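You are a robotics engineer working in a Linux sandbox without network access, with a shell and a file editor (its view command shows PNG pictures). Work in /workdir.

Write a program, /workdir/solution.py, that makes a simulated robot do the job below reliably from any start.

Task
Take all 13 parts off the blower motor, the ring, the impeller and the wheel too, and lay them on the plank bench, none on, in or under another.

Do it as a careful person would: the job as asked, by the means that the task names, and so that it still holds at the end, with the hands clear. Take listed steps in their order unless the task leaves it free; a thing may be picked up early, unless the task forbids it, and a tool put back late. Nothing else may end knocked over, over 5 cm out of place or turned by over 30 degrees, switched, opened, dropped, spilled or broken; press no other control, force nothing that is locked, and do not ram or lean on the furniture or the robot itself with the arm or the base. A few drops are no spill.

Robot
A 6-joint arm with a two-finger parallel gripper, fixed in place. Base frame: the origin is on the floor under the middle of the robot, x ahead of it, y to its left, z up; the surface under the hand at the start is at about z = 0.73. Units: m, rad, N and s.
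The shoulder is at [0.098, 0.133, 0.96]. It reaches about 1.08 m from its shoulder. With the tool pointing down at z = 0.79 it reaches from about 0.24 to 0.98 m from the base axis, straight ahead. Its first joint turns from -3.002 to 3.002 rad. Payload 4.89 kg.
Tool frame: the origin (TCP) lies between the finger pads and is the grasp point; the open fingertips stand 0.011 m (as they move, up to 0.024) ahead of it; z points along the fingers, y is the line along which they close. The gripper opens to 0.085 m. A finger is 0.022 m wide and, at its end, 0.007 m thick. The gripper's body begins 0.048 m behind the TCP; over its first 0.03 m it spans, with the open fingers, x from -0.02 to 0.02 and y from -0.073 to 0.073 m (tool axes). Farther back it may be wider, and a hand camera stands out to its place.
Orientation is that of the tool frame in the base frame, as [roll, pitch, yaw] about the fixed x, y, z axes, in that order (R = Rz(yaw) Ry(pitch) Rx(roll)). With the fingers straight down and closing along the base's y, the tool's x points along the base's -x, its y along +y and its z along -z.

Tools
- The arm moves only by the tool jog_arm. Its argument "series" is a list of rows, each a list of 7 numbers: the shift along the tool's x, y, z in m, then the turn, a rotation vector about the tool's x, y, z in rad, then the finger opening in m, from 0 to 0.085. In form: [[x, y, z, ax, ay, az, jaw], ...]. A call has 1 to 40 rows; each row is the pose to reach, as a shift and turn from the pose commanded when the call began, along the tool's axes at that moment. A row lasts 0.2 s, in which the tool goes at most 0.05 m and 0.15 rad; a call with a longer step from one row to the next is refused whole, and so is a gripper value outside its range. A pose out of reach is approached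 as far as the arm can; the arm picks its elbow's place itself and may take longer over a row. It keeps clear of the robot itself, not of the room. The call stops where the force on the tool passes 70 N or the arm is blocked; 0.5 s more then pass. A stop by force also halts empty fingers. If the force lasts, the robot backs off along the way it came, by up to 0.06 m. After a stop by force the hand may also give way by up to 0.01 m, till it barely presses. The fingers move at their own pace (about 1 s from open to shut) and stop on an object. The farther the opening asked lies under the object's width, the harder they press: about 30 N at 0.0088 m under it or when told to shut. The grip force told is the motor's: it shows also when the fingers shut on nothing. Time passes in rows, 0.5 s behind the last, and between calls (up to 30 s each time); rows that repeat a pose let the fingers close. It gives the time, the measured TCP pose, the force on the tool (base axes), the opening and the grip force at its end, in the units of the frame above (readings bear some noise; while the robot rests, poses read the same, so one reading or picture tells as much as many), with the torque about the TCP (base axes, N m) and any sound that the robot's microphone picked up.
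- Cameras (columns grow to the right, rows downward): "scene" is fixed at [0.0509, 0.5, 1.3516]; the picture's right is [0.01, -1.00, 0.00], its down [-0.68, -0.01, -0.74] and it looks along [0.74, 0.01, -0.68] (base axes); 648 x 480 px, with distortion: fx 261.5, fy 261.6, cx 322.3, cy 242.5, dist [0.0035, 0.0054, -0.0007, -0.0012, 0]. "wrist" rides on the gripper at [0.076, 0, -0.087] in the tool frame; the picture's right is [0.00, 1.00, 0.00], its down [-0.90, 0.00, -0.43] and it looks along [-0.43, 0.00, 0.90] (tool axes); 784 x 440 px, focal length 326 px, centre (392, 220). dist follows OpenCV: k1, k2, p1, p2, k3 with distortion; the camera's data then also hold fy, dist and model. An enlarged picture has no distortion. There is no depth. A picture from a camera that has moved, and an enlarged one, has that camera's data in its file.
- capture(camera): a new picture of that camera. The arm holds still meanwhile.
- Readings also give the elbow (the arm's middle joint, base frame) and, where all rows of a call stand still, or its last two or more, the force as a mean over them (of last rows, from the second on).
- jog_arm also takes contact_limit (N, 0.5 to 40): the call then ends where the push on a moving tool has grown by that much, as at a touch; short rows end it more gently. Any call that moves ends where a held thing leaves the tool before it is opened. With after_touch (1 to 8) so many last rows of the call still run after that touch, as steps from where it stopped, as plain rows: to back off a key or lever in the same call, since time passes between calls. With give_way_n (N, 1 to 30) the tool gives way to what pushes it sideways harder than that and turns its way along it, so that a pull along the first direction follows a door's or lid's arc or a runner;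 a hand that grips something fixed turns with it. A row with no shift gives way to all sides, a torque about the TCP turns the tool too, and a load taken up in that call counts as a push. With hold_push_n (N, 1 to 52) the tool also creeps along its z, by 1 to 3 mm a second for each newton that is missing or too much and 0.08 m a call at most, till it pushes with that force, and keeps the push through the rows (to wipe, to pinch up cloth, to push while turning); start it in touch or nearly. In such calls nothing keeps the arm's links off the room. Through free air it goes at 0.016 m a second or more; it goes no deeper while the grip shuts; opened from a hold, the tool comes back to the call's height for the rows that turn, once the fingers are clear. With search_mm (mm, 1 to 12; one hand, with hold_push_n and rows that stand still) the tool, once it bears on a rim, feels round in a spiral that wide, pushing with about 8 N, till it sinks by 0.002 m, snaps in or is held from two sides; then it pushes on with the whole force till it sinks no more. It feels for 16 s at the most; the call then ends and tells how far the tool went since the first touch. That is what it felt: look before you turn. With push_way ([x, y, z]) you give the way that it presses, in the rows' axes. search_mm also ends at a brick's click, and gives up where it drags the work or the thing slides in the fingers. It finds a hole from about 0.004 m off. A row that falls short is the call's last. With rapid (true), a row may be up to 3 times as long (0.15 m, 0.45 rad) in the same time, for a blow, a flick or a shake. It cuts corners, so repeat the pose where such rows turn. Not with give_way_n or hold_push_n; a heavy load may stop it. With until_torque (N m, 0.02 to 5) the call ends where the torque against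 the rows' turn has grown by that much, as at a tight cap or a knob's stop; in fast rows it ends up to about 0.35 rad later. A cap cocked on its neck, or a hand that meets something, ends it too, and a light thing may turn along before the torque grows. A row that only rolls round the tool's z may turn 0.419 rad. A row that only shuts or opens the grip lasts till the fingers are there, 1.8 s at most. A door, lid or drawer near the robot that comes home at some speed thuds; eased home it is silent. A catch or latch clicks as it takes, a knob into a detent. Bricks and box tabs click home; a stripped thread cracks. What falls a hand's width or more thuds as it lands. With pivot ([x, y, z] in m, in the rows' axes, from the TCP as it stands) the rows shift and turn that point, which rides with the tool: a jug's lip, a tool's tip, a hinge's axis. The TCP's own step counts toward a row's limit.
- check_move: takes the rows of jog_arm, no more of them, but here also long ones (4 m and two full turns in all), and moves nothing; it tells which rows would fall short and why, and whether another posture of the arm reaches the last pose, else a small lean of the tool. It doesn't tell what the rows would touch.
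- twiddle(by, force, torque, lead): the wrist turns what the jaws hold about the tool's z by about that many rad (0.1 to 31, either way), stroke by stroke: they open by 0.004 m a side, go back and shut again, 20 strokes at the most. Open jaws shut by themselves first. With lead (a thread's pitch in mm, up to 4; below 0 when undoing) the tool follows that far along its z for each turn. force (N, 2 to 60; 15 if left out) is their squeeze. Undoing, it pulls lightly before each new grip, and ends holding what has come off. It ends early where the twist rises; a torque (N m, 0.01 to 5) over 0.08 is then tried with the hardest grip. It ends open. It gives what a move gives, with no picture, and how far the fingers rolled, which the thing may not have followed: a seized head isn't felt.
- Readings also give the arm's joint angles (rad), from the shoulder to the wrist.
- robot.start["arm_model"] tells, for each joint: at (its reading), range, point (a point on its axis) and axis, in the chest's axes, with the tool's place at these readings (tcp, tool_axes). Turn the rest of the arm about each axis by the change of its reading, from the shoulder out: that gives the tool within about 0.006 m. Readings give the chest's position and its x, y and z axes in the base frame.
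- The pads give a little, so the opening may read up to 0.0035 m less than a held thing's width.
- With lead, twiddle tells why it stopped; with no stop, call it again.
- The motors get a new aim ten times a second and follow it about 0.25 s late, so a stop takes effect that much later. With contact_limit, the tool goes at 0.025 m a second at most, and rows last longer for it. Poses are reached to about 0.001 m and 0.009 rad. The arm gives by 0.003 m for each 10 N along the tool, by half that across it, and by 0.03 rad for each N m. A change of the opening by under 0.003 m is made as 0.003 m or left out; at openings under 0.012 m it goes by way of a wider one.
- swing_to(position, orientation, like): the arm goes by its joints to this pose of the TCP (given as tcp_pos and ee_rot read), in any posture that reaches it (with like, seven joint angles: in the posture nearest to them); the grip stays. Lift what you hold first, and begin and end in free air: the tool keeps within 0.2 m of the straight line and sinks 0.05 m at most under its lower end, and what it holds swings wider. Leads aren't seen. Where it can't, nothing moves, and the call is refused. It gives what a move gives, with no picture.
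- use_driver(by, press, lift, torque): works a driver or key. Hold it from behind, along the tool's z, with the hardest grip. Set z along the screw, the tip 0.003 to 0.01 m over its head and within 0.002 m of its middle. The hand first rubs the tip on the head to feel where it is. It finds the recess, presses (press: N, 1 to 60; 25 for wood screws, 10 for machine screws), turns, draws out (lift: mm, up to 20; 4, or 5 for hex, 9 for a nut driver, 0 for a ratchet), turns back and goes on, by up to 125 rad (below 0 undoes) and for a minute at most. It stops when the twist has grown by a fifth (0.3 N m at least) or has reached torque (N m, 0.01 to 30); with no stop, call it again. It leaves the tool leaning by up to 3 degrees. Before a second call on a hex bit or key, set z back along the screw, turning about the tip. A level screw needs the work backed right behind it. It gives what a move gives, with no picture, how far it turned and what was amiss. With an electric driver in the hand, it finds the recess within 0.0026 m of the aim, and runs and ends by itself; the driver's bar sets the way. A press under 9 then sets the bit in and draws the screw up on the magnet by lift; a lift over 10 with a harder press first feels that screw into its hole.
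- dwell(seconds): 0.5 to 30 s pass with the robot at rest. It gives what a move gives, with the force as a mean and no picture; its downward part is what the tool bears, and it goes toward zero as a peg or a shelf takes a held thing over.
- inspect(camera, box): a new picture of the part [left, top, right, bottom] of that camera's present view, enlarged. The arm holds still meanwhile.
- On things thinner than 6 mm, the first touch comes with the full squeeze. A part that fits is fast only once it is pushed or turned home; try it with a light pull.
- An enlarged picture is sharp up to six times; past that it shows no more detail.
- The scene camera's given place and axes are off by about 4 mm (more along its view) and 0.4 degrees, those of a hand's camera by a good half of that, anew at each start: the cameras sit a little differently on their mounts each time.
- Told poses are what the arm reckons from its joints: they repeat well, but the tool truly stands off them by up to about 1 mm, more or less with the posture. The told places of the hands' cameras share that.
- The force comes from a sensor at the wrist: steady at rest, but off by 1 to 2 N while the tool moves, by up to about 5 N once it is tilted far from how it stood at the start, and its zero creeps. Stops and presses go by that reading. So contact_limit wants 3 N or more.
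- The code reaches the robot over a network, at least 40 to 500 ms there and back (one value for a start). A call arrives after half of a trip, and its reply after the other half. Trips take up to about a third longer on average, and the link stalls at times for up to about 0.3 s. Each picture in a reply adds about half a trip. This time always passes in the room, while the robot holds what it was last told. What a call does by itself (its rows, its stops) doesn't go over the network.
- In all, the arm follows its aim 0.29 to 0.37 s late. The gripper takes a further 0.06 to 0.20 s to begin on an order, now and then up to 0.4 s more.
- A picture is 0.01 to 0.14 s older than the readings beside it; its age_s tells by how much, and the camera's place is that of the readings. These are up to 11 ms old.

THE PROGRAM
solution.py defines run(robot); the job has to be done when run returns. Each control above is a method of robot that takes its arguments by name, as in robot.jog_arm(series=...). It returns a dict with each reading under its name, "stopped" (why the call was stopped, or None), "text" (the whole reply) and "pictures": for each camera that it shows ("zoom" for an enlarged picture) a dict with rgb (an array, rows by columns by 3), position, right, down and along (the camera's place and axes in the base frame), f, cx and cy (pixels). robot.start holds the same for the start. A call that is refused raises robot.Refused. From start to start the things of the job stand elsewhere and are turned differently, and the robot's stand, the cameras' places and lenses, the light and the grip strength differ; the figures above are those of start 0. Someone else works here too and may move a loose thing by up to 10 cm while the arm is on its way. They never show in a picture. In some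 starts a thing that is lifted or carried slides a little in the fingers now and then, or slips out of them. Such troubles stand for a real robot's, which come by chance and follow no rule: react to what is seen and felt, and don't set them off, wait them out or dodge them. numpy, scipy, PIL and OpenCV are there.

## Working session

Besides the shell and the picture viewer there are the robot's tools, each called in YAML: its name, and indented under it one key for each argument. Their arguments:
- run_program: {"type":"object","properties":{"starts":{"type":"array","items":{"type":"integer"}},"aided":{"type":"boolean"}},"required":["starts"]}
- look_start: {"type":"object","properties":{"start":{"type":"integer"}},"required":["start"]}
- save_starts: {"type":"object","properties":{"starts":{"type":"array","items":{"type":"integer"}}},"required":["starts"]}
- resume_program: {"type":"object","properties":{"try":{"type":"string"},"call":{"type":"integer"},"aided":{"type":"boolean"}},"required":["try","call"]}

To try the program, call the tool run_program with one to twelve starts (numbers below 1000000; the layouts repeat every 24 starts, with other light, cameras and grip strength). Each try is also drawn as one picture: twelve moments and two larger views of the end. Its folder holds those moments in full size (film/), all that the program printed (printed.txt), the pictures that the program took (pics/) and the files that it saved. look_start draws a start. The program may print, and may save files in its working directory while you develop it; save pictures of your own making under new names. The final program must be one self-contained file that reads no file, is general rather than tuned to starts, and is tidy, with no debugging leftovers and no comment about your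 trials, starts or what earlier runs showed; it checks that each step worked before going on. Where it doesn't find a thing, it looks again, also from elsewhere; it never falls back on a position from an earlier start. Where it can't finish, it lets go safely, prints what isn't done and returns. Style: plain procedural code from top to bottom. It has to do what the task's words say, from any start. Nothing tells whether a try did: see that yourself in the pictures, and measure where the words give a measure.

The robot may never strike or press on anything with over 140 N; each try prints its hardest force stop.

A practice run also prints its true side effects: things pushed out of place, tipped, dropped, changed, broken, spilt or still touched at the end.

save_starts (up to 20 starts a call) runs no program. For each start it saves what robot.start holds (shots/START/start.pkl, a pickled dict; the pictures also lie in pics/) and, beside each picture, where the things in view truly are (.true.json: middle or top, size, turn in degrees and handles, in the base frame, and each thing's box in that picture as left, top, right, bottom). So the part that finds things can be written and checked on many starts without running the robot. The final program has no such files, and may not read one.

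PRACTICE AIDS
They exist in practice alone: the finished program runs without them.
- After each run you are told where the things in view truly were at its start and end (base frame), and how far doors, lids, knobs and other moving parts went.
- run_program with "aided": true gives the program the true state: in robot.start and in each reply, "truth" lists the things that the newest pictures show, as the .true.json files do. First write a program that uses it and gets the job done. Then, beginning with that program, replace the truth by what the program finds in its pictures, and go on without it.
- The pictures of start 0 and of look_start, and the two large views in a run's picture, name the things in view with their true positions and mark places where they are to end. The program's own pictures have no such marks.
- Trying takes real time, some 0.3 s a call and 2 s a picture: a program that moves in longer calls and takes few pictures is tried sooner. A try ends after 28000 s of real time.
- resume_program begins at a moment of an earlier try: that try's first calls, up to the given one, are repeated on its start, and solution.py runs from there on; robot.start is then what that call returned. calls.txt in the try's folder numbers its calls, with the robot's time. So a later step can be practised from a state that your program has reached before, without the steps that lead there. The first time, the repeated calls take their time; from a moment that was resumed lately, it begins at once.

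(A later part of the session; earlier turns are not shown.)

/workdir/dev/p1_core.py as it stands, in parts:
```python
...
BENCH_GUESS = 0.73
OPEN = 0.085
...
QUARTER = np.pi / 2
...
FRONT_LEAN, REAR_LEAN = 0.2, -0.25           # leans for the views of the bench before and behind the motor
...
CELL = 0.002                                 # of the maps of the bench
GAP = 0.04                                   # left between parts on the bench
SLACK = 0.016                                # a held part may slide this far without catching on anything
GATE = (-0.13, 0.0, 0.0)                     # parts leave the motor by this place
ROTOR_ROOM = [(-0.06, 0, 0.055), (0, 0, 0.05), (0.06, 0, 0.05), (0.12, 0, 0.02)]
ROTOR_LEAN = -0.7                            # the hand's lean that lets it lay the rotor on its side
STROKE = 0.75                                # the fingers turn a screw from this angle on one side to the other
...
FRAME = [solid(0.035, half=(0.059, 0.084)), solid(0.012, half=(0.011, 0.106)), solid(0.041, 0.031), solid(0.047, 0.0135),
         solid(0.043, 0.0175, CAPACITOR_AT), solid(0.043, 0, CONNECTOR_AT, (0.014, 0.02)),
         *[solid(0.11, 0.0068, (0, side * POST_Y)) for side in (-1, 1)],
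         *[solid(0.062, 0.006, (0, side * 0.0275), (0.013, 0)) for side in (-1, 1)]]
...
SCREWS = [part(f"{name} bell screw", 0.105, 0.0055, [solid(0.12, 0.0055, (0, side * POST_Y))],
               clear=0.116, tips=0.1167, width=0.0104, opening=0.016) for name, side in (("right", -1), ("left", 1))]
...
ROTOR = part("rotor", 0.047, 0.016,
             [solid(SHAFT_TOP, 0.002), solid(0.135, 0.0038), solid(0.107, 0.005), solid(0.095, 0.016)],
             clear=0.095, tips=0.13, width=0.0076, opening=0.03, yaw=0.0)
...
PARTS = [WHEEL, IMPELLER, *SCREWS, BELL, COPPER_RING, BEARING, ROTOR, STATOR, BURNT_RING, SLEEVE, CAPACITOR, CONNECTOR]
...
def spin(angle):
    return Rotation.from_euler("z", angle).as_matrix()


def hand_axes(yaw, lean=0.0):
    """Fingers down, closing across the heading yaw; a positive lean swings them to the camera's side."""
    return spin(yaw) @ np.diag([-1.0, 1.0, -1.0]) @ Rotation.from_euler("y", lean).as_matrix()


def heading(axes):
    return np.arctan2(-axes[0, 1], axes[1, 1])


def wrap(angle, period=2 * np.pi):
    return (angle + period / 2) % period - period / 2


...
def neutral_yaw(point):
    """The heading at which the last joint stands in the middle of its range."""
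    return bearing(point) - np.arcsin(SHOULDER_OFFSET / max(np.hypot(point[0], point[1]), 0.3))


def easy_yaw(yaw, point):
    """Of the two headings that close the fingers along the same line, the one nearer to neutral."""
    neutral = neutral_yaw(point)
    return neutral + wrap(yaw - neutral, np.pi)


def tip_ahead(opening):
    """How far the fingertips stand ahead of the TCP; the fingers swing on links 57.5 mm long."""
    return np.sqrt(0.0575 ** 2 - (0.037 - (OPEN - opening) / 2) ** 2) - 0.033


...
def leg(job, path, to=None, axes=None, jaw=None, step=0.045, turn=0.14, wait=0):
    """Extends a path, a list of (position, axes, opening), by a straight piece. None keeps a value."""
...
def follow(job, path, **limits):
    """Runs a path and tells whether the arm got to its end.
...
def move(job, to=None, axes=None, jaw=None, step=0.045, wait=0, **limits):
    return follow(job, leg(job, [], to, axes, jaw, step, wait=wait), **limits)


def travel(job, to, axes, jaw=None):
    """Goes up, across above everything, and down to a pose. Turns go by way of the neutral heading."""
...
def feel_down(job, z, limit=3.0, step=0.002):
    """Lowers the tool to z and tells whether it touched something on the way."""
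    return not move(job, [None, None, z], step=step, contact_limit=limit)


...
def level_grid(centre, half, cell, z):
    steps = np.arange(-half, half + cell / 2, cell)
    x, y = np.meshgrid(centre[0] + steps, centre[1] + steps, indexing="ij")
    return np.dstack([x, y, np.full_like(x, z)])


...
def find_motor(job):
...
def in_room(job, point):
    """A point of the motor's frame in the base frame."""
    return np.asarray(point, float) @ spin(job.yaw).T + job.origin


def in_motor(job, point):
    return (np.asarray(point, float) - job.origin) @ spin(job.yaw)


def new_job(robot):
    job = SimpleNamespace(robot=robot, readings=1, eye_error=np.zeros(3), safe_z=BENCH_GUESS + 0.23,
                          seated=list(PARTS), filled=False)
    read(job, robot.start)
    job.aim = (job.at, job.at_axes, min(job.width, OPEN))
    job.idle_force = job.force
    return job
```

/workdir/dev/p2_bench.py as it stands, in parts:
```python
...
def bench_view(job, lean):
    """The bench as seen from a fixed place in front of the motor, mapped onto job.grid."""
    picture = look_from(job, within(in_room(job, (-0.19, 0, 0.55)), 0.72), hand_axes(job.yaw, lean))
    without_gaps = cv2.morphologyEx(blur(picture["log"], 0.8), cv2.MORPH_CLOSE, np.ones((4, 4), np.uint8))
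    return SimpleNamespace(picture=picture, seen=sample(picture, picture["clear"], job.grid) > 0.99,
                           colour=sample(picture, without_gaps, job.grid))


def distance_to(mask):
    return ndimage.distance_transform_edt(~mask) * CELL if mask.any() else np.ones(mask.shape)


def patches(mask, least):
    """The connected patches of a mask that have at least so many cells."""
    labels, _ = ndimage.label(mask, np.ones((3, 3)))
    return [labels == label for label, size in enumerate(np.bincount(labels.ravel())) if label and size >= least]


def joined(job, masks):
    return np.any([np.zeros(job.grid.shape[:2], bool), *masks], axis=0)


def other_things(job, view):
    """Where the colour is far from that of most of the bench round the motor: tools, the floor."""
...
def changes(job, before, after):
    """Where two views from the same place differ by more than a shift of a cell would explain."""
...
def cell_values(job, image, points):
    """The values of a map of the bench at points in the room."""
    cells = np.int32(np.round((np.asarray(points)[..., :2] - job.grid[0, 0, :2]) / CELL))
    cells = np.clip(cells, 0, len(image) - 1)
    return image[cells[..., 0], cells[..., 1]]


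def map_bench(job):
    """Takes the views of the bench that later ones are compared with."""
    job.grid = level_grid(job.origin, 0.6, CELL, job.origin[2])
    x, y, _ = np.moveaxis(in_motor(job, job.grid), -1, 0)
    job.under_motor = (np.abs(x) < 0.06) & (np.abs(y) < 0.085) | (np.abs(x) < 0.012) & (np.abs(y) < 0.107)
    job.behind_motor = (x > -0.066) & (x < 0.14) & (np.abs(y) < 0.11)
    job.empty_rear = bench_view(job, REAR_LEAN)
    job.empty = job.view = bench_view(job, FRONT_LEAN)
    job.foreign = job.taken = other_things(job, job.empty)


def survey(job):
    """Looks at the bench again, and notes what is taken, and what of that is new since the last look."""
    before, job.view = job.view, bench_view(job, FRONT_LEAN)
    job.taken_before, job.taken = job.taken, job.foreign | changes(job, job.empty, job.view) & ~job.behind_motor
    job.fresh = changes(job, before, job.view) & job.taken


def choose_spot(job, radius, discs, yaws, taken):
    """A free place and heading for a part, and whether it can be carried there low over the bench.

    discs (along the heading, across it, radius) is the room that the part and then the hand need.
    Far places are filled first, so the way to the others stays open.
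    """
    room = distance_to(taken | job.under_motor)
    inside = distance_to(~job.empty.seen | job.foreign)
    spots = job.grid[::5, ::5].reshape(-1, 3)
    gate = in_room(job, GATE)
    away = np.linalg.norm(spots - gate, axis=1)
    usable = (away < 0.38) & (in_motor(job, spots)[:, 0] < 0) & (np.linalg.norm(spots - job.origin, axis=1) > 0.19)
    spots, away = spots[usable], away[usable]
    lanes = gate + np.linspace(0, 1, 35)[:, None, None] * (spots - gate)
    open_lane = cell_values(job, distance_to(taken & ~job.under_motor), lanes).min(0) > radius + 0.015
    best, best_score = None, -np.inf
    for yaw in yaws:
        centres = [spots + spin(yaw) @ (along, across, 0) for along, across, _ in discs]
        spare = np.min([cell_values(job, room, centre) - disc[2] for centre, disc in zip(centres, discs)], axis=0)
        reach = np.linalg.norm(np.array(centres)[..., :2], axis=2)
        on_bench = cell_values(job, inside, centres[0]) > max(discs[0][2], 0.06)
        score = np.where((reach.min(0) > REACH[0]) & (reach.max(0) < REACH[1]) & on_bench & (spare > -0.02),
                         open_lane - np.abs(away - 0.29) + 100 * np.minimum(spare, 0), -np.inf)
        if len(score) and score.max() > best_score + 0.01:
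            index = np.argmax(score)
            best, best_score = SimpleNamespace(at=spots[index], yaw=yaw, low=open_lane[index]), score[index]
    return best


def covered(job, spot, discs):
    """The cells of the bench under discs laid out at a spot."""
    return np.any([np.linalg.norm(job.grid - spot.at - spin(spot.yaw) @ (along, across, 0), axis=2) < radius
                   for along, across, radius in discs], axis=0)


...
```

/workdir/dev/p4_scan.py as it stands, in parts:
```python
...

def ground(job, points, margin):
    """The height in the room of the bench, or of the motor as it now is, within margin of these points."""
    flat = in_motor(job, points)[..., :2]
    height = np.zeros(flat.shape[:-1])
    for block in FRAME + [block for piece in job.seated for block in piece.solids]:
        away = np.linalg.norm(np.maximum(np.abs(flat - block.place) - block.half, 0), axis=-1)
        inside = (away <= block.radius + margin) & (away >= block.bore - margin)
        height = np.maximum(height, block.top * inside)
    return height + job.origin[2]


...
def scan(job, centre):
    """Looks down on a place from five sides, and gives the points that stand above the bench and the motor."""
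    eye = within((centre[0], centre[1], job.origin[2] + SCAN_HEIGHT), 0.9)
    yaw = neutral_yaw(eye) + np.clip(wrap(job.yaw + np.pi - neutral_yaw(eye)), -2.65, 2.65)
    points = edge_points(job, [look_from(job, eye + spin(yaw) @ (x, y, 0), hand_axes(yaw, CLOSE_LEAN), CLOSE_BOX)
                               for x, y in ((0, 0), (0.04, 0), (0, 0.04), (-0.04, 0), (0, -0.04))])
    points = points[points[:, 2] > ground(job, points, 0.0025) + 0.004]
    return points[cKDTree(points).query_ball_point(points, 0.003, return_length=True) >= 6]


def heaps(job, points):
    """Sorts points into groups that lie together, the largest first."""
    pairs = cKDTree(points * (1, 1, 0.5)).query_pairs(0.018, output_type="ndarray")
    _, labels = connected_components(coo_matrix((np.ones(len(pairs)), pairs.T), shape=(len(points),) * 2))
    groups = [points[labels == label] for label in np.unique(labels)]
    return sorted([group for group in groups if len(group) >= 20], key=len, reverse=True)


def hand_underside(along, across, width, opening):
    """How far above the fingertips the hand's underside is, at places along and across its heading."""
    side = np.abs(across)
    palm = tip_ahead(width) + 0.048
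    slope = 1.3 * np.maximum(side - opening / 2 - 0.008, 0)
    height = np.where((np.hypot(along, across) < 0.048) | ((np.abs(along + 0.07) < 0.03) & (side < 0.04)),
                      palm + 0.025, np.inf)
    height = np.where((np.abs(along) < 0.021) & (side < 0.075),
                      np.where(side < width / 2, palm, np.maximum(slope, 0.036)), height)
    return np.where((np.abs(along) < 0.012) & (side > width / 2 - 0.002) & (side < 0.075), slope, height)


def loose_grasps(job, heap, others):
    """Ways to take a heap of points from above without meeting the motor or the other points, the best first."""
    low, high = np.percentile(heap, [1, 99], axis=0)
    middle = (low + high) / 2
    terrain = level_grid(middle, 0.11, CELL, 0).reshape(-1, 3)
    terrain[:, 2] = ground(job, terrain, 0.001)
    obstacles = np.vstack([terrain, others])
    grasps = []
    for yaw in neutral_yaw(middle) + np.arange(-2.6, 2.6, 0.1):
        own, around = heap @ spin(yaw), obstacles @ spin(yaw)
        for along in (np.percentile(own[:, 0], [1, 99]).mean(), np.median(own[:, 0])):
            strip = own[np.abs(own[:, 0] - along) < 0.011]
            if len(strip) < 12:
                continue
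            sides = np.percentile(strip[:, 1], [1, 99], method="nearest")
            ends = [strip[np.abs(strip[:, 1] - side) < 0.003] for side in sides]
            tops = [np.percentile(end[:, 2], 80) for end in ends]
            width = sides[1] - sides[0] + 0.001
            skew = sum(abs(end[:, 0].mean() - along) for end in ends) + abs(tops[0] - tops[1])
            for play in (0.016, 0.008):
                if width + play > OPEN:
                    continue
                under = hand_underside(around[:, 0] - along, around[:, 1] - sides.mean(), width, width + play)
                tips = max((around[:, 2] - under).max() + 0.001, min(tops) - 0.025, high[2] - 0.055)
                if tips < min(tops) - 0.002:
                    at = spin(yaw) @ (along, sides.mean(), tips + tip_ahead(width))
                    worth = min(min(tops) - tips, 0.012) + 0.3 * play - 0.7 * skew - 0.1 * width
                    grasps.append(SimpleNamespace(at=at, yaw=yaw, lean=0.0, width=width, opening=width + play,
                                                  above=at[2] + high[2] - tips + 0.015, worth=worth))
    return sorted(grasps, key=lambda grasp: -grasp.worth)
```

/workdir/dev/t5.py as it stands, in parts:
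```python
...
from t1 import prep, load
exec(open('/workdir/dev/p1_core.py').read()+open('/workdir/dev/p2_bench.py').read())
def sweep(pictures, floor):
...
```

```bash
cd /workdir; ls runs/015_start14 runs/015_start14/film; ls runs/015_start14/pics | wc -l; cut -c1-160 runs/015_start14/printed.txt | head -80; cat dev/t6.py; nproc
```

```text
runs/015_start14:
calls.txt
film
film.png
pics
printed.txt
solution.py

runs/015_start14/film:
00_0s.png
01_30s.png
02_60s.png
03_89s.png
04_114s.png
05_152s.png
06_214s.png
07_270s.png
08_368s.png
09_463s.png
10_581s.png
11_710s.png
144
  22 stop [0.7294 0.5511 0.9207] 0.0 [-0.8 -0.6  1.5] in row 22: the force on the tool changed by as much as was asked; t  
22 find_motor True [0.7294 0.5511 0.9207] 0.0 [-0.8 -0.6  1.5]
38 take_hold True [0.7287 0.551  0.9034] 0.034 [-0.1 -0.4  1.6]
47 carry True [0.3891 0.3514 0.7793] 0.034 [-0.4 -0.3 -0.1]
  51 stop [0.3891 0.3513 0.7544] 0.034 [-0.4 -0.1  0.8] in row 15: the force on the tool changed by as much as was asked; t  
53 set_down True [0.389  0.3513 0.7544] 0.034 [-0.3  0.   0.6]
PART belt wheel True [0.39  0.351 0.729] True 1410 0.0
86 take_hold True [0.7299 0.5505 0.8814] 0.056 [-0.8 -0.4  1.1]
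94 carry True [0.3798 0.6712 0.7711] 0.0555 [ 0.3 -0.3  0. ]
  98 stop [0.3798 0.6711 0.75  ] 0.0555 [-0.3  0.1  0.4] in row 14: the force on the tool changed by as much as was asked; t  
100 set_down True [0.3797 0.6711 0.7501] 0.0555 [-0.3  0.   0.1]
PART impeller True [0.38  0.671 0.729] True 2120 0.0
  139 stop [0.7296 0.5108 0.8714] 0.0108 [-1.1 -0.4  0.7] in row 6: the force on the tool changed by as much as was asked; th  
  218 stop [0.7298 0.5108 0.8706] 0.0104 [-1.2 -0.5  0.3] in row 5: the force on the tool changed by as much as was asked; th  
229 undo_screw True [0.7298 0.5108 0.877 ] 0.0108 [-0.9 -0.2  0.2]
236 carry True [0.3692 0.4203 0.7908] 0.0108 [ 0.3  0.8 -0.1]
  240 stop [0.3697 0.4206 0.7607] 0.0108 [-1.1 -0.3  1.4] in row 18: the force on the tool changed by as much as was asked; t  
242 set_down True [0.3696 0.4206 0.7607] 0.0108 [-1.3 -0.3  1.5]
PART right bell screw True [0.37  0.421 0.729] True 148 0.0
  281 stop [0.7296 0.5899 0.8709] 0.0108 [ 0.3 -0.6  0.5] in row 6: the force on the tool changed by as much as was asked; th  
  360 stop [0.7296 0.5898 0.8708] 0.0104 [-1.4 -0.6  0.9] in row 5: the force on the tool changed by as much as was asked; th  
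371 undo_screw True [0.7295 0.5902 0.877 ] 0.0104 [-0.8  0.7  0.3]
378 carry True [0.4595 0.3402 0.7915] 0.0104 [-0.3  0.4  0.9]
  382 stop [0.4594 0.3403 0.7609] 0.0104 [0.1 0.3 1.5] in row 18: the force on the tool changed by as much as was asked; t  
384 set_down True [0.4594 0.3403 0.7609] 0.0104 [-0.1  0.1  1.4]
PART left bell screw True [0.46  0.341 0.729] True 109 0.0
418 take_hold True [0.7297 0.5509 0.85  ] 0.062 [ 0.  -0.4  1.1]
428 carry True [0.3998 0.5204 0.7793] 0.062 [-0.3  1.  -0.6]
  432 stop [0.4004 0.5207 0.755 ] 0.062 [-1.   0.4  1.3] in row 16: the force on the tool changed by as much as was asked; t  
434 set_down True [0.4004 0.5207 0.755 ] 0.062 [-1.1  0.4  0.7]
PART end bell True [0.4   0.521 0.729] True 2943 0.0
468 take_hold True [0.7297 0.5509 0.85  ] 0.0524 [-0.4  1.1  1.6]
477 carry True [0.5497 0.3508 0.7797] 0.0524 [-0.2  1.2 -0.2]
  481 stop [0.5493 0.3503 0.755 ] 0.0524 [0.  0.3 1.6] in row 16: the force on the tool changed by as much as was asked; t  
484 set_down True [0.5493 0.3503 0.755 ] 0.0524 [0.  0.2 1.3]
PART copper wire ring True [0.55  0.351 0.729] True 1834 0.0
516 take_hold True [0.7297 0.5507 0.8567] 0.022 [0.6 0.  1.9]
525 carry True [0.5498 0.7402 0.7745] 0.022 [-0.2 -0.7  0.4]
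  529 stop [0.5499 0.7401 0.7541] 0.022 [-0.4  0.9  1.4] in row 13: the force on the tool changed by as much as was asked; t  
531 set_down True [0.5499 0.7401 0.7541] 0.022 [-0.9  0.9  1.1]
PART shaft bearing True [0.55  0.741 0.729] True 339 0.0
562 take_hold True [0.723  0.5507 0.8672] 0.0076 [ 0.4 -1.6  1.3]
  569 stop [0.6101 0.4546 0.8266] 0.0 [0.  0.7 1.1] in row 13: the held thing left the tool; the commanded pose is now   THUD
569 carry False [0.6101 0.4546 0.8266] 0.0 [0.  0.7 1.1]
PART rotor False [0.63  0.261 0.729] True 1385 0.07
604 take_hold True [0.7297 0.551  0.8134] 0.058 [-0.7  0.6  1.8]
610 carry True [0.4093 0.7706 0.824 ] 0.058 [-0.5 -0.2 -3.8]
  619 stop [0.4097 0.7713 0.7583] 0.058 [ 0.3  0.3 -0.3] in row 36: the force on the tool changed by as much as was asked; t  
621 set_down True [0.4097 0.7713 0.7583] 0.058 [ 0.1 -0.3 -1.1]
PART stator True [0.41  0.771 0.729] False 2921 0.0
654 take_hold True [0.7298 0.5509 0.7943] 0.0464 [-0.1 -0.1  1.7]
  657 stop [0.7298 0.5509 0.83  ] 0.032 [ 0.  -0.4  0. ] in row 4: the held thing left the tool; the commanded pose is now t  
657 carry False [0.7298 0.5509 0.83  ] 0.032 [ 0.  -0.4  0. ]
PART burnt wire ring False [0.49  0.271 0.729] False 192 0.075
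  690 stop [0.7302 0.5511 0.8071] 0.0324 [-0.5  0.3  1.8] in row 6: the force on the tool changed by as much as was asked; th  
691 take_hold False [0.7302 0.5509 0.8081] 0.0324 [0.2 0.3 0.8]
NOT HELD bronze sleeve
from t5 import *
def setup(run):
    fs=sorted(glob.glob(f'/workdir/runs/{run}/pics/*zoom.png'))[:2]
    txt=open(f'/workdir/runs/{run}/printed.txt').read()
    at=np.array(re.search(r'find_motor True \[(.*?)\]',txt).group(1).split(),float)
    P=[prep(load(f),1) for f in fs]; poses=[fit_motor(p,at[:2])[0] for p in P]
    c=(poses[0][:3]+poses[1][:3])/2; c[2]=at[2]-tip_ahead(0)-SHAFT_TOP
    err=np.mean([taxes(p).T@(c-q[:3]) for p,q in zip(P,poses)],0)
    return SimpleNamespace(origin=c,yaw=(poses[0][3]+poses[1][3])/2,eye_error=err)
def taxes(p):
    C=np.array([[0,1,0],[-0.9026,0,-0.4305],[-0.4305,0,0.9026]]).T
    return np.c_[p['right'],p['down'],p['along']]@C.T
def pics(job,fs,zoom=1):
    P=[prep(load(f),zoom) for f in fs]
    for p in P: p['position']=p['position']+taxes(p)@job.eye_error
    return P
if __name__=='__main__':
    job=setup('015_start14'); print(job)
    S=scans('015_start14'); out=[]; C=[]
    for k in range(9):
        X,ratio,edge=sweep(pics(job,S[k]),job.origin[2])
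        X=in_motor(job,X[(ratio<0.6)&(edge>0.03)]); C.append(X)
        im=np.full((400,330,3),255,np.uint8)
        for z in range(0,180,10): cv2.line(im,(0,390-int(z*2.2)),(330,390-int(z*2.2)),(220,220,220)); cv2.putText(im,str(z),(300,390-int(z*2.2)),0,0.35,(0,0,0))
        for r in range(0,60,10): cv2.line(im,(r*6,0),(r*6,400),(220,220,220))
        r=np.hypot(X[:,0],X[:,1]); side=np.abs(X[:,1])>0.6*r
        for sel,col in((side,(0,0,255)),(~side,(255,0,0))):
            u=np.int32(r[sel]*6000); v=np.int32(390-X[sel,2]*2200); g=(u<300)&(v>0)&(v<400); im[v[g],u[g]]=col
        out.append(im)
    import pickle; pickle.dump(C,open('/tmp/C14.pkl','wb'))
    out.append(out[0]*0)
    cv2.imwrite('/workdir/pics/a.png',np.vstack([np.hstack(out[:5]),np.hstack(out[5:])]))
    X=np.vstack(C)
    for n,c,h in (('cap',(-0.034,0.062),0.022),('conn',(-0.036,-0.062),0.022),('tab',(0,-0.095),0.012),('post',(0,-0.0393),0.011)):
        Y=X[(np.abs(X[:,:2]-c)<h).all(1)]
        for lo,hi in ((-.01,0.015),(0.03,0.038),(0.038,0.05),(0.05,0.085),(0.1,0.125)):
            Z=Y[(Y[:,2]>lo)&(Y[:,2]<hi)]
            if len(Z)>200: print(n,lo,hi,len(Z),np.percentile(Z,[1,50,99],axis=0).T.round(4).tolist())
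2
```

View /workdir/start0/pics/000_scene.png

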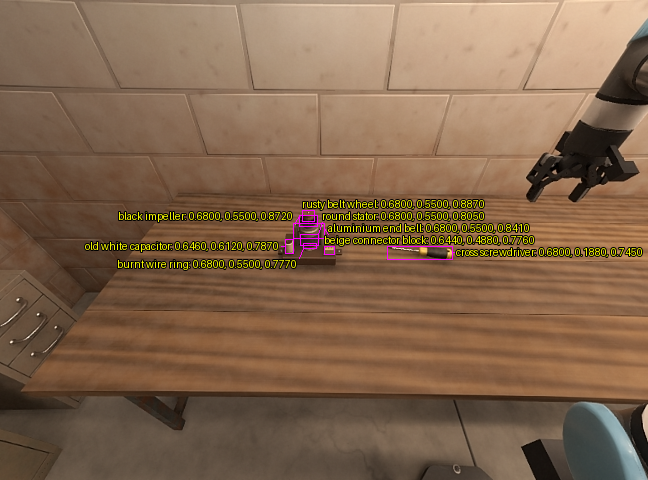

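```bash
cd /workdir; cp -r dev dev_bak_1223
python - <<'EOF'
import re
p='dev/p1_core.py'; s=open(p).read()
s=s.replace('''GATE = (-0.13, 0.0, 0.0)                     # parts leave the motor by this place
ROTOR_ROOM = [(-0.06, 0, 0.055), (0, 0, 0.05), (0.06, 0, 0.05), (0.12, 0, 0.02)]
''','''TALLEST = 0.05                               # of the things that lie on the bench
GATE = (-0.13, 0.0, 0.0)                     # parts leave the motor by this place
LEAST_CELLS = 35                             # the smallest part covers more of the map than this
TRIES = 8                                    # at what has been missed or has slipped out

# Rooms on the bench are lists of discs: (along the hand's heading, across it, radius).
LYING_ROTOR = [(along, 0, 0.02) for along in np.arange(-0.08, 0.05, 0.02)]
ROTOR_ROOM = [(-0.06, 0, 0.055), (0, 0, 0.05), (0.06, 0, 0.05), (0.12, 0, 0.02)]
''')
s=s.replace('''                          seated=list(PARTS), filled=False)''','''                          seated=list(PARTS), failed=[], undone=[])''')
open(p,'w').write(s)

p='dev/p2_bench.py'; s=open(p).read()
s=s.replace('''    job.empty_rear = bench_view(job, REAR_LEAN)
    job.empty = job.view = bench_view(job, FRONT_LEAN)
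    job.foreign = job.taken = other_things(job, job.empty)
''','''    job.rear_view = bench_view(job, REAR_LEAN)
    job.empty = job.view = bench_view(job, FRONT_LEAN)
    job.foreign = job.taken = other_things(job, job.empty)
    job.filled = job.fallen = joined(job, [])
''')
s=s.replace('''    """Looks at the bench again, and notes what is taken, and what of that is new since the last look."""
    before, job.view = job.view, bench_view(job, FRONT_LEAN)
    job.taken_before, job.taken = job.taken, job.foreign | changes(job, job.empty, job.view) & ~job.behind_motor
    job.fresh = changes(job, before, job.view) & job.taken
''','''    """Looks at the bench again and notes what is taken. Gives what of that is new since the last look."""
    before, job.view = job.view, bench_view(job, FRONT_LEAN)
    job.taken = job.foreign | changes(job, job.empty, job.view) & ~job.behind_motor
    return joined(job, patches(changes(job, before, job.view) & job.taken, LEAST_CELLS))


def new_in_rear(job):
    """Looks at the bench behind the motor, and tells whether something has come there since the last look."""
    before, job.rear_view = job.rear_view, bench_view(job, REAR_LEAN)
    return bool(patches(changes(job, before, job.rear_view) & ~job.behind_motor & ~job.view.seen, LEAST_CELLS))
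''')
s=s.replace('''    discs (along the heading, across it, radius) is the room that the part and then the hand need.
    Far places are filled first, so the way to the others stays open.
''','''    discs is the room that the part and then the hand need. Far places are filled first, so the way
    to the others stays open.
''')
i=s.index('def covered(')
s=s[:i]+'''def covered(job, at, yaw, discs):
    """The cells of the bench under discs laid out at a place and heading."""
    return joined(job, [np.linalg.norm(job.grid - at - spin(yaw) @ (along, across, 0), axis=2) < radius
                        for along, across, radius in discs])


def plan_spot(job, grasp):
    """The place for what the grasp takes. The rotor needs the most room, so a place is kept for it."""
    taken = job.taken | job.filled
    if grasp.lean or ROTOR in job.seated:
        spot = choose_spot(job, 0.02, ROTOR_ROOM, [job.yaw], taken)
        if grasp.lean:
            return spot
        if spot:
            taken = taken | covered(job, spot.at, spot.yaw, LYING_ROTOR + [(0.06, 0, 0.02), (0.08, 0, 0.02)])
    side = grasp.opening / 2 + 0.015
    discs = [(along, across, radius + GAP) for along, across, radius in grasp.discs]
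    yaws = [easy_yaw(grasp.yaw + turn, job.origin) for turn in (0, QUARTER, QUARTER / 2, -QUARTER / 2)]
    extent = max(np.hypot(along, across) + radius for along, across, radius in grasp.discs)
    return choose_spot(job, extent, discs + [(0, side, 0.025), (0, -side, 0.025)], yaws, taken)
'''
s=s.replace('''        on_bench = cell_values(job, inside, centres[0]) > max(discs[0][2], 0.06)
''','''        on_bench = np.all([cell_values(job, inside, centre) > max(disc[2], 0.06)
                           for centre, disc in zip(centres, discs) if disc[2] > GAP], axis=0)
''')
open(p,'w').write(s)
EOF
cat > dev/p3_take.py <<'EOF'


# ---------------------------------------------------------------- taking a part off and laying it down

def seat_grasp(job, piece):
    """How to take a part from its seat. drop is the TCP's height above the part's foot."""
    tips = in_room(job, (*piece.place, piece.tips))
    lean = ROTOR_LEAN if piece is ROTOR else 0.0
    yaw = job.yaw if piece is ROTOR else easy_yaw(job.yaw + piece.yaw, tips)
    at = tips - hand_axes(yaw, lean)[:, 2] * (0.01 if piece is ROTOR else tip_ahead(piece.width))
    return SimpleNamespace(at=at, yaw=yaw, lean=lean, opening=piece.opening, width=piece.width, least=piece.width - 0.004,
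                           drop=at[2] - job.origin[2] - piece.foot, clear=job.origin[2] + piece.clear,
                           discs=LYING_ROTOR if piece is ROTOR else [(0, 0, piece.radius)], screwed=piece in SCREWS)


def back_off(job, opening):
    """Opens the fingers and draws the hand straight up."""
    path = leg(job, [], jaw=min(opening, OPEN), wait=1)
    leg(job, path, [None, None, job.aim[0][2] + 0.03], step=0.01)
    follow(job, leg(job, path, [None, None, max(job.safe_z, path[-1][0][2])]))


def reach_down(job, grasp, yaw):
    """Lowers the open fingers round the part, and tells whether they got there. A first stop may be noise."""
    if not travel(job, [grasp.at[0], grasp.at[1], job.safe_z], hand_axes(yaw, grasp.lean), grasp.opening):
        return False
    for _ in range(2):
        if feel_down(job, grasp.at[2], step=0.004):
            move(job, job.at + (0, 0, 0.0007))
        if job.at[2] < grasp.at[2] + 0.003:
            return True
    return False


def ease(job):
    """Gives way to what pushes the hand sideways."""
    for _ in range(3):
        if np.linalg.norm((job.force - job.idle_force)[:2]) > 3:
            move(job, [job.at[0], job.at[1], None], wait=1)


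def take_hold(job, grasp):
    if not (reach_down(job, grasp, grasp.yaw) and move(job, jaw=0.0)):
        return False
    ease(job)
    return grasp.least < job.width < grasp.width + 0.006


def undo_screw(job, grasp):
    """Turns a screw out with the fingertips, and ends holding it once a light pull shows it free.

    The strokes are short so that the hand stays clear of the shaft.
    """
    back, forth = hand_axes(grasp.yaw - STROKE), hand_axes(grasp.yaw + STROKE)
    if not reach_down(job, grasp, grasp.yaw - STROKE):
        return False
    height = job.aim[0][2]
    for strokes in [2, 20] + [2] * 12:
        path = leg(job, [], [job.at[0], job.at[1], height])
        for _ in range(strokes):
            leg(job, path, jaw=grasp.opening)
            leg(job, path, axes=back, turn=0.4, wait=1)
            leg(job, path, jaw=0.0)
            leg(job, path, axes=forth, turn=0.4, wait=1)
        if not follow(job, path) or abs(job.width - grasp.width) > 0.003:
            return False
        if move(job, [None, None, height + 0.006], step=0.001, wait=1, contact_limit=5) and job.at[2] > height + 0.004:
            return True
    return False


def still_held(job, least=0.001):
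    """Gives empty fingers the time to shut, and tells whether they stay apart."""
    move(job, wait=4)
    return job.width > least


def lift(job, grasp):
    """Draws the held part straight up till it is clear, and tells whether it came along."""
    least = 0.5 * job.width
    for _ in range(3):
        if move(job, [None, None, grasp.clear + SLACK + grasp.drop], step=0.01, contact_limit=12):
            return job.width > least
        if not still_held(job, least):
            return False
        ease(job)
    return False


def carry(job, grasp, spot):
    """Takes the lifted part by way of the gate, and then low over the bench, to above its spot."""
    height = job.origin[2] + (0.009 if spot.low else TALLEST) + SLACK
    path = leg(job, [], [*in_room(job, GATE)[:2], None], step=0.03)
    leg(job, path, [None, None, height + grasp.drop], step=0.03)
    if grasp.lean:
        leg(job, path, [*spot.at[:2], height + 0.035], hand_axes(spot.yaw, grasp.lean + QUARTER), step=0.03)
    else:
        leg(job, path, [*spot.at[:2], None], hand_axes(spot.yaw), step=0.03)
    return follow(job, leg(job, path, wait=1)) and job.width > 0.001


def set_down(job, grasp):
    """Lowers the held part till it touches, and tells whether that was at the bench's height."""
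    resting = job.origin[2] + (0.026 if grasp.lean else grasp.drop)
    return feel_down(job, job.origin[2] + 0.01, limit=4.0) and job.at[2] < resting + SLACK + 0.006


def move_to_bench(job, grasp, spot):
    """Sets the lifted part down at its spot, or at another if something is there. Gives the spot, or None."""
    for last in (False, False, True):
        resting = carry(job, grasp, spot) and set_down(job, grasp)
        if not still_held(job):
            return None
        if resting:
            return spot
        job.filled = job.filled | covered(job, spot.at, spot.yaw, grasp.discs)
        spot = None if last else plan_spot(job, grasp)
        if not (spot and lift(job, grasp)):
            break
    if still_held(job):
        feel_down(job, job.origin[2] + 0.01, limit=4.0)
    return None


def transfer(job, grasp):
    """One try at taking something to the bench. Tells whether it was laid down and is seen to lie there."""
    spot = plan_spot(job, grasp)
    held = bool(spot) and (undo_screw(job, grasp) if grasp.screwed else take_hold(job, grasp))
    spot = move_to_bench(job, grasp, spot) if held and lift(job, grasp) else None
    back_off(job, job.width + 0.014 if spot else grasp.opening)
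    fresh = survey(job)
    job.arrived = job.arrived or held and bool(spot or fresh.any() or new_in_rear(job))
    if spot:
        room = covered(job, spot.at, spot.yaw, grasp.discs)
        job.filled = job.filled | room
        if distance_to(room)[fresh].min(initial=1.0) < 0.02:
            return True
    job.fallen = (job.fallen | fresh) & job.taken
    job.failed.append((grasp, 0.5 if held else 1.0))
    return False
EOF
python - <<'EOF'
p='/workdir/dev/p4_scan.py'; s=open(p).read()
s=s.replace('''def ground(job, points, margin):
    """The height in the room of the bench, or of the motor as it now is, within margin of these points."""
    flat = in_motor(job, points)[..., :2]
    height = np.zeros(flat.shape[:-1])
    for block in FRAME + [block for piece in job.seated for block in piece.solids]:
        away = np.linalg.norm(np.maximum(np.abs(flat - block.place) - block.half, 0), axis=-1)
        inside = (away <= block.radius + margin) & (away >= block.bore - margin)
        height = np.maximum(height, block.top * inside)
    return height + job.origin[2]
''','''def top_of(job, blocks, points, margin):
    """The height in the room of the highest block within margin of each point, else that of the bench."""
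    flat = in_motor(job, points)[..., :2]
    height = np.zeros(flat.shape[:-1])
    for block in blocks:
        away = np.linalg.norm(np.maximum(np.abs(flat - block.place) - block.half, 0), axis=-1)
        inside = (away <= block.radius + margin) & (away >= block.bore - margin)
        height = np.maximum(height, block.top * inside)
    return height + job.origin[2]


def ground(job, points, margin):
    """The height of the bench, or of the motor as it now is, within margin of each point."""
    return top_of(job, FRAME + [block for piece in job.seated for block in piece.solids], points, margin)
''')
s=s.replace('''    points = points[points[:, 2] > ground(job, points, 0.0025) + 0.004]
    return points[cKDTree(points).query_ball_point(points, 0.003, return_length=True) >= 6]
''','''    points = points[points[:, 2] > ground(job, points, 0.0025) + 0.004]
    return points[cKDTree(points).query_ball_point(points, 0.003, return_length=True) >= 6]
''')
i=s.index('def heaps('); j=s.index('def hand_underside')
s=s[:i]+'''def heaps(points, among):
    """Sorts the chosen points into groups that lie together, and gives a mask for each, the largest first."""
    pairs = cKDTree(points * (1, 1, 0.5)).query_pairs(0.018, output_type="ndarray")
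    pairs = pairs[among[pairs].all(1)]
    _, labels = connected_components(coo_matrix((np.ones(len(pairs)), pairs.T), shape=(len(points),) * 2))
    sizes = np.bincount(labels)
    return [labels == label for label in np.argsort(-sizes) if sizes[label] >= 20]


'''+s[j:]
i=s.index('def loose_grasps')
s=s[:i]+'''def loose_grasps(job, heap, others):
    """Ways to take a heap of points from above without meeting the motor or the other points, the best first."""
    low, high = np.percentile(heap, [1, 99], axis=0)
    middle = (low + high) / 2
    terrain = level_grid(middle, 0.11, CELL, 0).reshape(-1, 3)
    terrain[:, 2] = ground(job, terrain, 0.001)
    obstacles = np.vstack([terrain, others])
    foot = max(ground(job, heap, 0.0).min(), low[2] - 0.045)
    way_out = np.linspace(middle, in_room(job, GATE), 30)
    clear = max(ground(job, way_out, 0.06).max(), others[:, 2].max(initial=job.origin[2] + TALLEST))
    grasps = []
    for yaw in neutral_yaw(middle) + np.arange(-2.6, 2.6, 0.1):
        own, around = heap @ spin(yaw), obstacles @ spin(yaw)
        for along in (np.percentile(own[:, 0], [1, 99]).mean(), np.median(own[:, 0])):
            strip = own[np.abs(own[:, 0] - along) < 0.011]
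            if len(strip) < 12:
                continue
            sides = np.percentile(strip[:, 1], [1, 99], method="nearest")
            ends = [strip[np.abs(strip[:, 1] - side) < 0.003] for side in sides]
            tops = [np.percentile(end[:, 2], 80) for end in ends]
            across, width = sides.mean(), sides[1] - sides[0] + 0.001
            skew = sum(abs(end[:, 0].mean() - along) for end in ends) + abs(tops[0] - tops[1])
            cells = np.unique(np.round((own[:, :2] - (along, across)) / 0.015), axis=0) * 0.015
            for play in (0.016, 0.008):
                under = hand_underside(around[:, 0] - along, around[:, 1] - across, width, width + play)
                tips = max((around[:, 2] - under).max() + 0.001, min(tops) - 0.025, high[2] - 0.055)
                if width + play < OPEN and tips < min(tops) - 0.002:
                    at = spin(yaw) @ (along, across, tips + tip_ahead(width))
                    worth = min(min(tops) - tips, 0.012) + 0.3 * play - 0.7 * skew - 0.1 * width
                    grasps.append(SimpleNamespace(at=at, yaw=yaw, lean=0.0, opening=width + play, width=width,
                                                  least=0.4 * width, drop=at[2] - foot, clear=clear, worth=worth,
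                                                  discs=[(*cell, 0.008) for cell in cells], screwed=False))
    return sorted(grasps, key=lambda grasp: -grasp.worth)
'''
open(p,'w').write(s)
EOF
cat > dev/p5_run.py <<'EOF'


def least_failed(job, grasps):
    """The first of the grasps whose like has failed the least, if any is still worth a try."""
    failures = [int(sum(weight for tried, weight in job.failed if np.linalg.norm(tried.at - grasp.at) < 0.008
                        and abs(wrap(tried.yaw - grasp.yaw, np.pi)) < 0.35)) for grasp in grasps]
    return grasps[np.argmin(failures)] if min(failures, default=3) < 3 else None


def as_surveyed(job, mask, points):
    """For each point, whether the survey's view shows it within a mask of the bench."""
    eye = job.view.picture["position"]
    return cell_values(job, distance_to(mask), eye + (points - eye) * (job.origin[2] - eye[2]) / (points - eye)[:, 2:]) < 0.004


def in_seat(job, piece, heap):
    play = 0.008 if piece is ROTOR else 0.003
    return np.mean(heap[:, 2] < top_of(job, piece.solids, heap, play) + 3 * play) > 0.85


def clear_motor(job, piece=None):
    """Takes what lies loose on or against the motor to the bench, and the piece if it is still in its seat.

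    Tells whether that seat is empty at the end, and whether the motor is clear.
    """
    for tries_left in range(TRIES, -1, -1):
        points = scan(job, job.origin)
        found = heaps(points, ~as_surveyed(job, job.foreign, points))
        strays = [heap for heap in found if ground(job, points[heap], 0.012).max() > job.origin[2] + 0.005]
        if job.held and any(cell_values(job, job.behind_motor, points[heap]).all() for heap in found):
            job.arrived = True
        seated = bool(piece) and (any(in_seat(job, piece, points[heap]) for heap in strays) or not (strays or job.arrived))
        grasps = [grasp for heap in strays for grasp in loose_grasps(job, points[heap], points[~heap])]
        grasp = least_failed(job, [seat_grasp(job, piece)] + grasps if seated else grasps)
        if not (grasp and tries_left):
            return not seated, not strays
        transfer(job, grasp)


def tidy_bench(job, older):
    """Moves a part that has fallen on or against an older one, or into the way of those to come.

    Tells whether no part is left so.
    """
    in_the_way = distance_to(older | covered(job, in_room(job, GATE), 0.0, [(0, 0, 0.05 if job.seated else 0.0)]))
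    for _ in range(TRIES // 2):
        fallen = [patch for patch in patches(job.fallen, LEAST_CELLS)
                  if in_the_way[patch].min() < 0.004 and distance_to(job.foreign)[patch].min() > 0.01]
        if not fallen:
            return True
        points = scan(job, job.grid[fallen[0]].mean(0))
        new, old = as_surveyed(job, fallen[0], points), as_surveyed(job, older, points)
        own = [heap for heap in heaps(points, new | ~old) if new[heap].mean() > 0.3][:1]
        if not own:
            return True
        near = cKDTree(points[own[0], :2]).query(points[:, :2])[0] < 0.012
        beneath = [heap for heap in heaps(points, old & ~own[0]) if near[heap].any()][:1]
        grasp = least_failed(job, [grasp for heap in own + beneath for grasp in loose_grasps(job, points[heap], points[~heap])])
        if not grasp:
            break
        if transfer(job, grasp):
            job.fallen = job.fallen & ~fallen[0]
    return not patches(job.fallen & (distance_to(older) < 0.004), LEAST_CELLS)


# ---------------------------------------------------------------- the job

def take_off(job, piece):
    """Moves a part to the bench, going after it where it is missed or slips out. Tells whether its seat is empty."""
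    older = job.taken & ~job.foreign
    job.seated.remove(piece)
    job.held, job.arrived, job.fallen, job.failed = False, False, joined(job, []), []
    if transfer(job, seat_grasp(job, piece)):
        return True
    off, clear = clear_motor(job, piece)
    if not tidy_bench(job, older):
        job.undone.append(f"the {piece.name} may lie on or against another part")
    if not off and job.held and clear:
        job.undone.append(f"the {piece.name} slipped out and was not seen again")
    elif not off:
        job.seated.insert(0, piece)
    return piece not in job.seated


def strip_motor(job):
    if not find_motor(job):
        job.undone.append("the motor was not found")
        return
    map_bench(job)
    for piece in PARTS:
        if not take_off(job, piece):
            return
    older, job.fallen, job.failed = job.taken & ~job.foreign, joined(job, []), []
    if not clear_motor(job)[1]:
        job.undone.append("a loose part still lies on or against the motor")
    if not tidy_bench(job, older):
        job.undone.append("a part may lie on or against another")


def run(robot):
    job = new_job(robot)
    try:
        strip_motor(job)
    except robot.Refused as refusal:
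        job.undone.append(f"the robot refused a call ({refusal})")
        if job.aim[2] == 0.0 and still_held(job):
            feel_down(job, BENCH_GUESS, limit=4.0)
        back_off(job, job.width + 0.014)
    job.undone += [f"the {piece.name} is still on the motor" for piece in job.seated]
    print("Not done: " + "; ".join(job.undone) + "." if job.undone else "All 13 parts lie apart on the bench.")
EOF
sed -i 's/    job.arrived = job.arrived or held and bool(spot or fresh.any() or new_in_rear(job))/    if held:\n        job.held, job.arrived = True, job.arrived or bool(spot or fresh.any() or new_in_rear(job))/' dev/p3_take.py
cat > dev/log.py <<'EOF'


# ---- dev logging
_read = read
T = [0.0]
def read(job, reply):
    _read(job, reply)
    T[0] = reply.get("time_s", 0)
    if reply.get("stopped") or "out of reach" in reply.get("text", "") or "hud" in reply.get("text", ""):
        why = reply.get("stopped") or ""
        why = "touch" if "as much as was asked" in why else "LEFT" if "left the tool" in why else why[:70]
        print("  %.0f stop" % T[0], P(job), job.width, np.round(job.force, 1), why, "OOR" if "out of reach" in reply["text"] else "", "THUD" if "hud" in reply["text"] else "")
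def P(job):
    return np.round(in_motor(job, job.at), 4) if hasattr(job, "origin") else np.round(job.at, 4)
def _wrap(name, always=False):
    f = globals()[name]
    def g(job, *a, **k):
        r = f(job, *a, **k)
        if always or not r:
            print("%.0f" % T[0], name, r if isinstance(r, (bool, np.bool_, tuple)) else "", P(job) if name != "find_motor" else np.round(job.at, 4), job.width, np.round(job.force, 1))
        return r
    globals()[name] = g
for _n in ("find_motor", "clear_motor", "tidy_bench", "take_hold", "undo_screw"):
    _wrap(_n, True)
for _n in ("lift", "carry", "set_down", "reach_down"):
    _wrap(_n)
_take_off = take_off
def take_off(job, piece):
    print("==", piece.name)
    return _take_off(job, piece)
_transfer = transfer
def transfer(job, grasp):
    if hasattr(grasp, "worth"):
        print("  loose", np.round(in_motor(job, grasp.at), 4), "yaw %.2f w %.4f op %.4f worth %.4f drop %.3f clear %.3f" % (grasp.yaw, grasp.width, grasp.opening, grasp.worth, grasp.drop, grasp.clear - job.origin[2]))
    r = _transfer(job, grasp)
    if not r:
        print("  TRANSFER FAILED arrived", job.arrived, "fallen", [(int(p.sum()), np.round(in_motor(job, job.grid[p].mean(0))[:2], 3).tolist()) for p in patches(job.fallen, 1)])
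    return r
_plan_spot = plan_spot
def plan_spot(job, grasp):
    s = _plan_spot(job, grasp)
    print("  spot", s and (np.round(in_motor(job, s.at)[:2], 3).tolist(), round(float(s.yaw), 2), bool(s.low)))
    return s
_scan = scan
SC = [0]
def scan(job, centre):
    p = _scan(job, centre)
    SC[0] += 1
    np.save("scan%d.npy" % SC[0], in_motor(job, p))
    print("  %.0f scan%d" % (T[0], SC[0]), [(int(h.sum()), np.round(in_motor(job, np.percentile(p[h], [1, 99], axis=0)) * 1000).astype(int).T.tolist()) for h in heaps(p, np.ones(len(p), bool))])
    return p
_run = run
def run(robot):
    _run(robot)
    print("END", T[0])
EOF
cat > build.sh <<'EOF'
#!/bin/bash
# usage: build.sh [extra dev files...]
cd /workdir; cat dev/p1_core.py dev/p2_bench.py dev/p3_take.py dev/p4_scan.py dev/p5_run.py "$@" > solution.py; python -c "import solution"; wc -l solution.py
EOF
chmod +x build.sh; ./build.sh dev/log.py
python - <<'EOF'
import sys; sys.path.insert(0,'/workdir')
import numpy as np, solution as S
from scipy.spatial import cKDTree
p=np.zeros((0,3))
try: print(p[cKDTree(p).query_ball_point(p,0.003,return_length=True)>=6].shape)
except Exception as e: print('E1',e)
try: print(S.heaps(p,np.ones(0,bool)))
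except Exception as e: print('E2',e)
p=np.random.rand(3,3)
try: print(S.heaps(p,np.ones(3,bool)))
except Exception as e: print('E3',e)
import scipy; print(scipy.__version__)
EOF
```

```text
960 solution.py
(0, 3)
[]
[]
1.16.1
```

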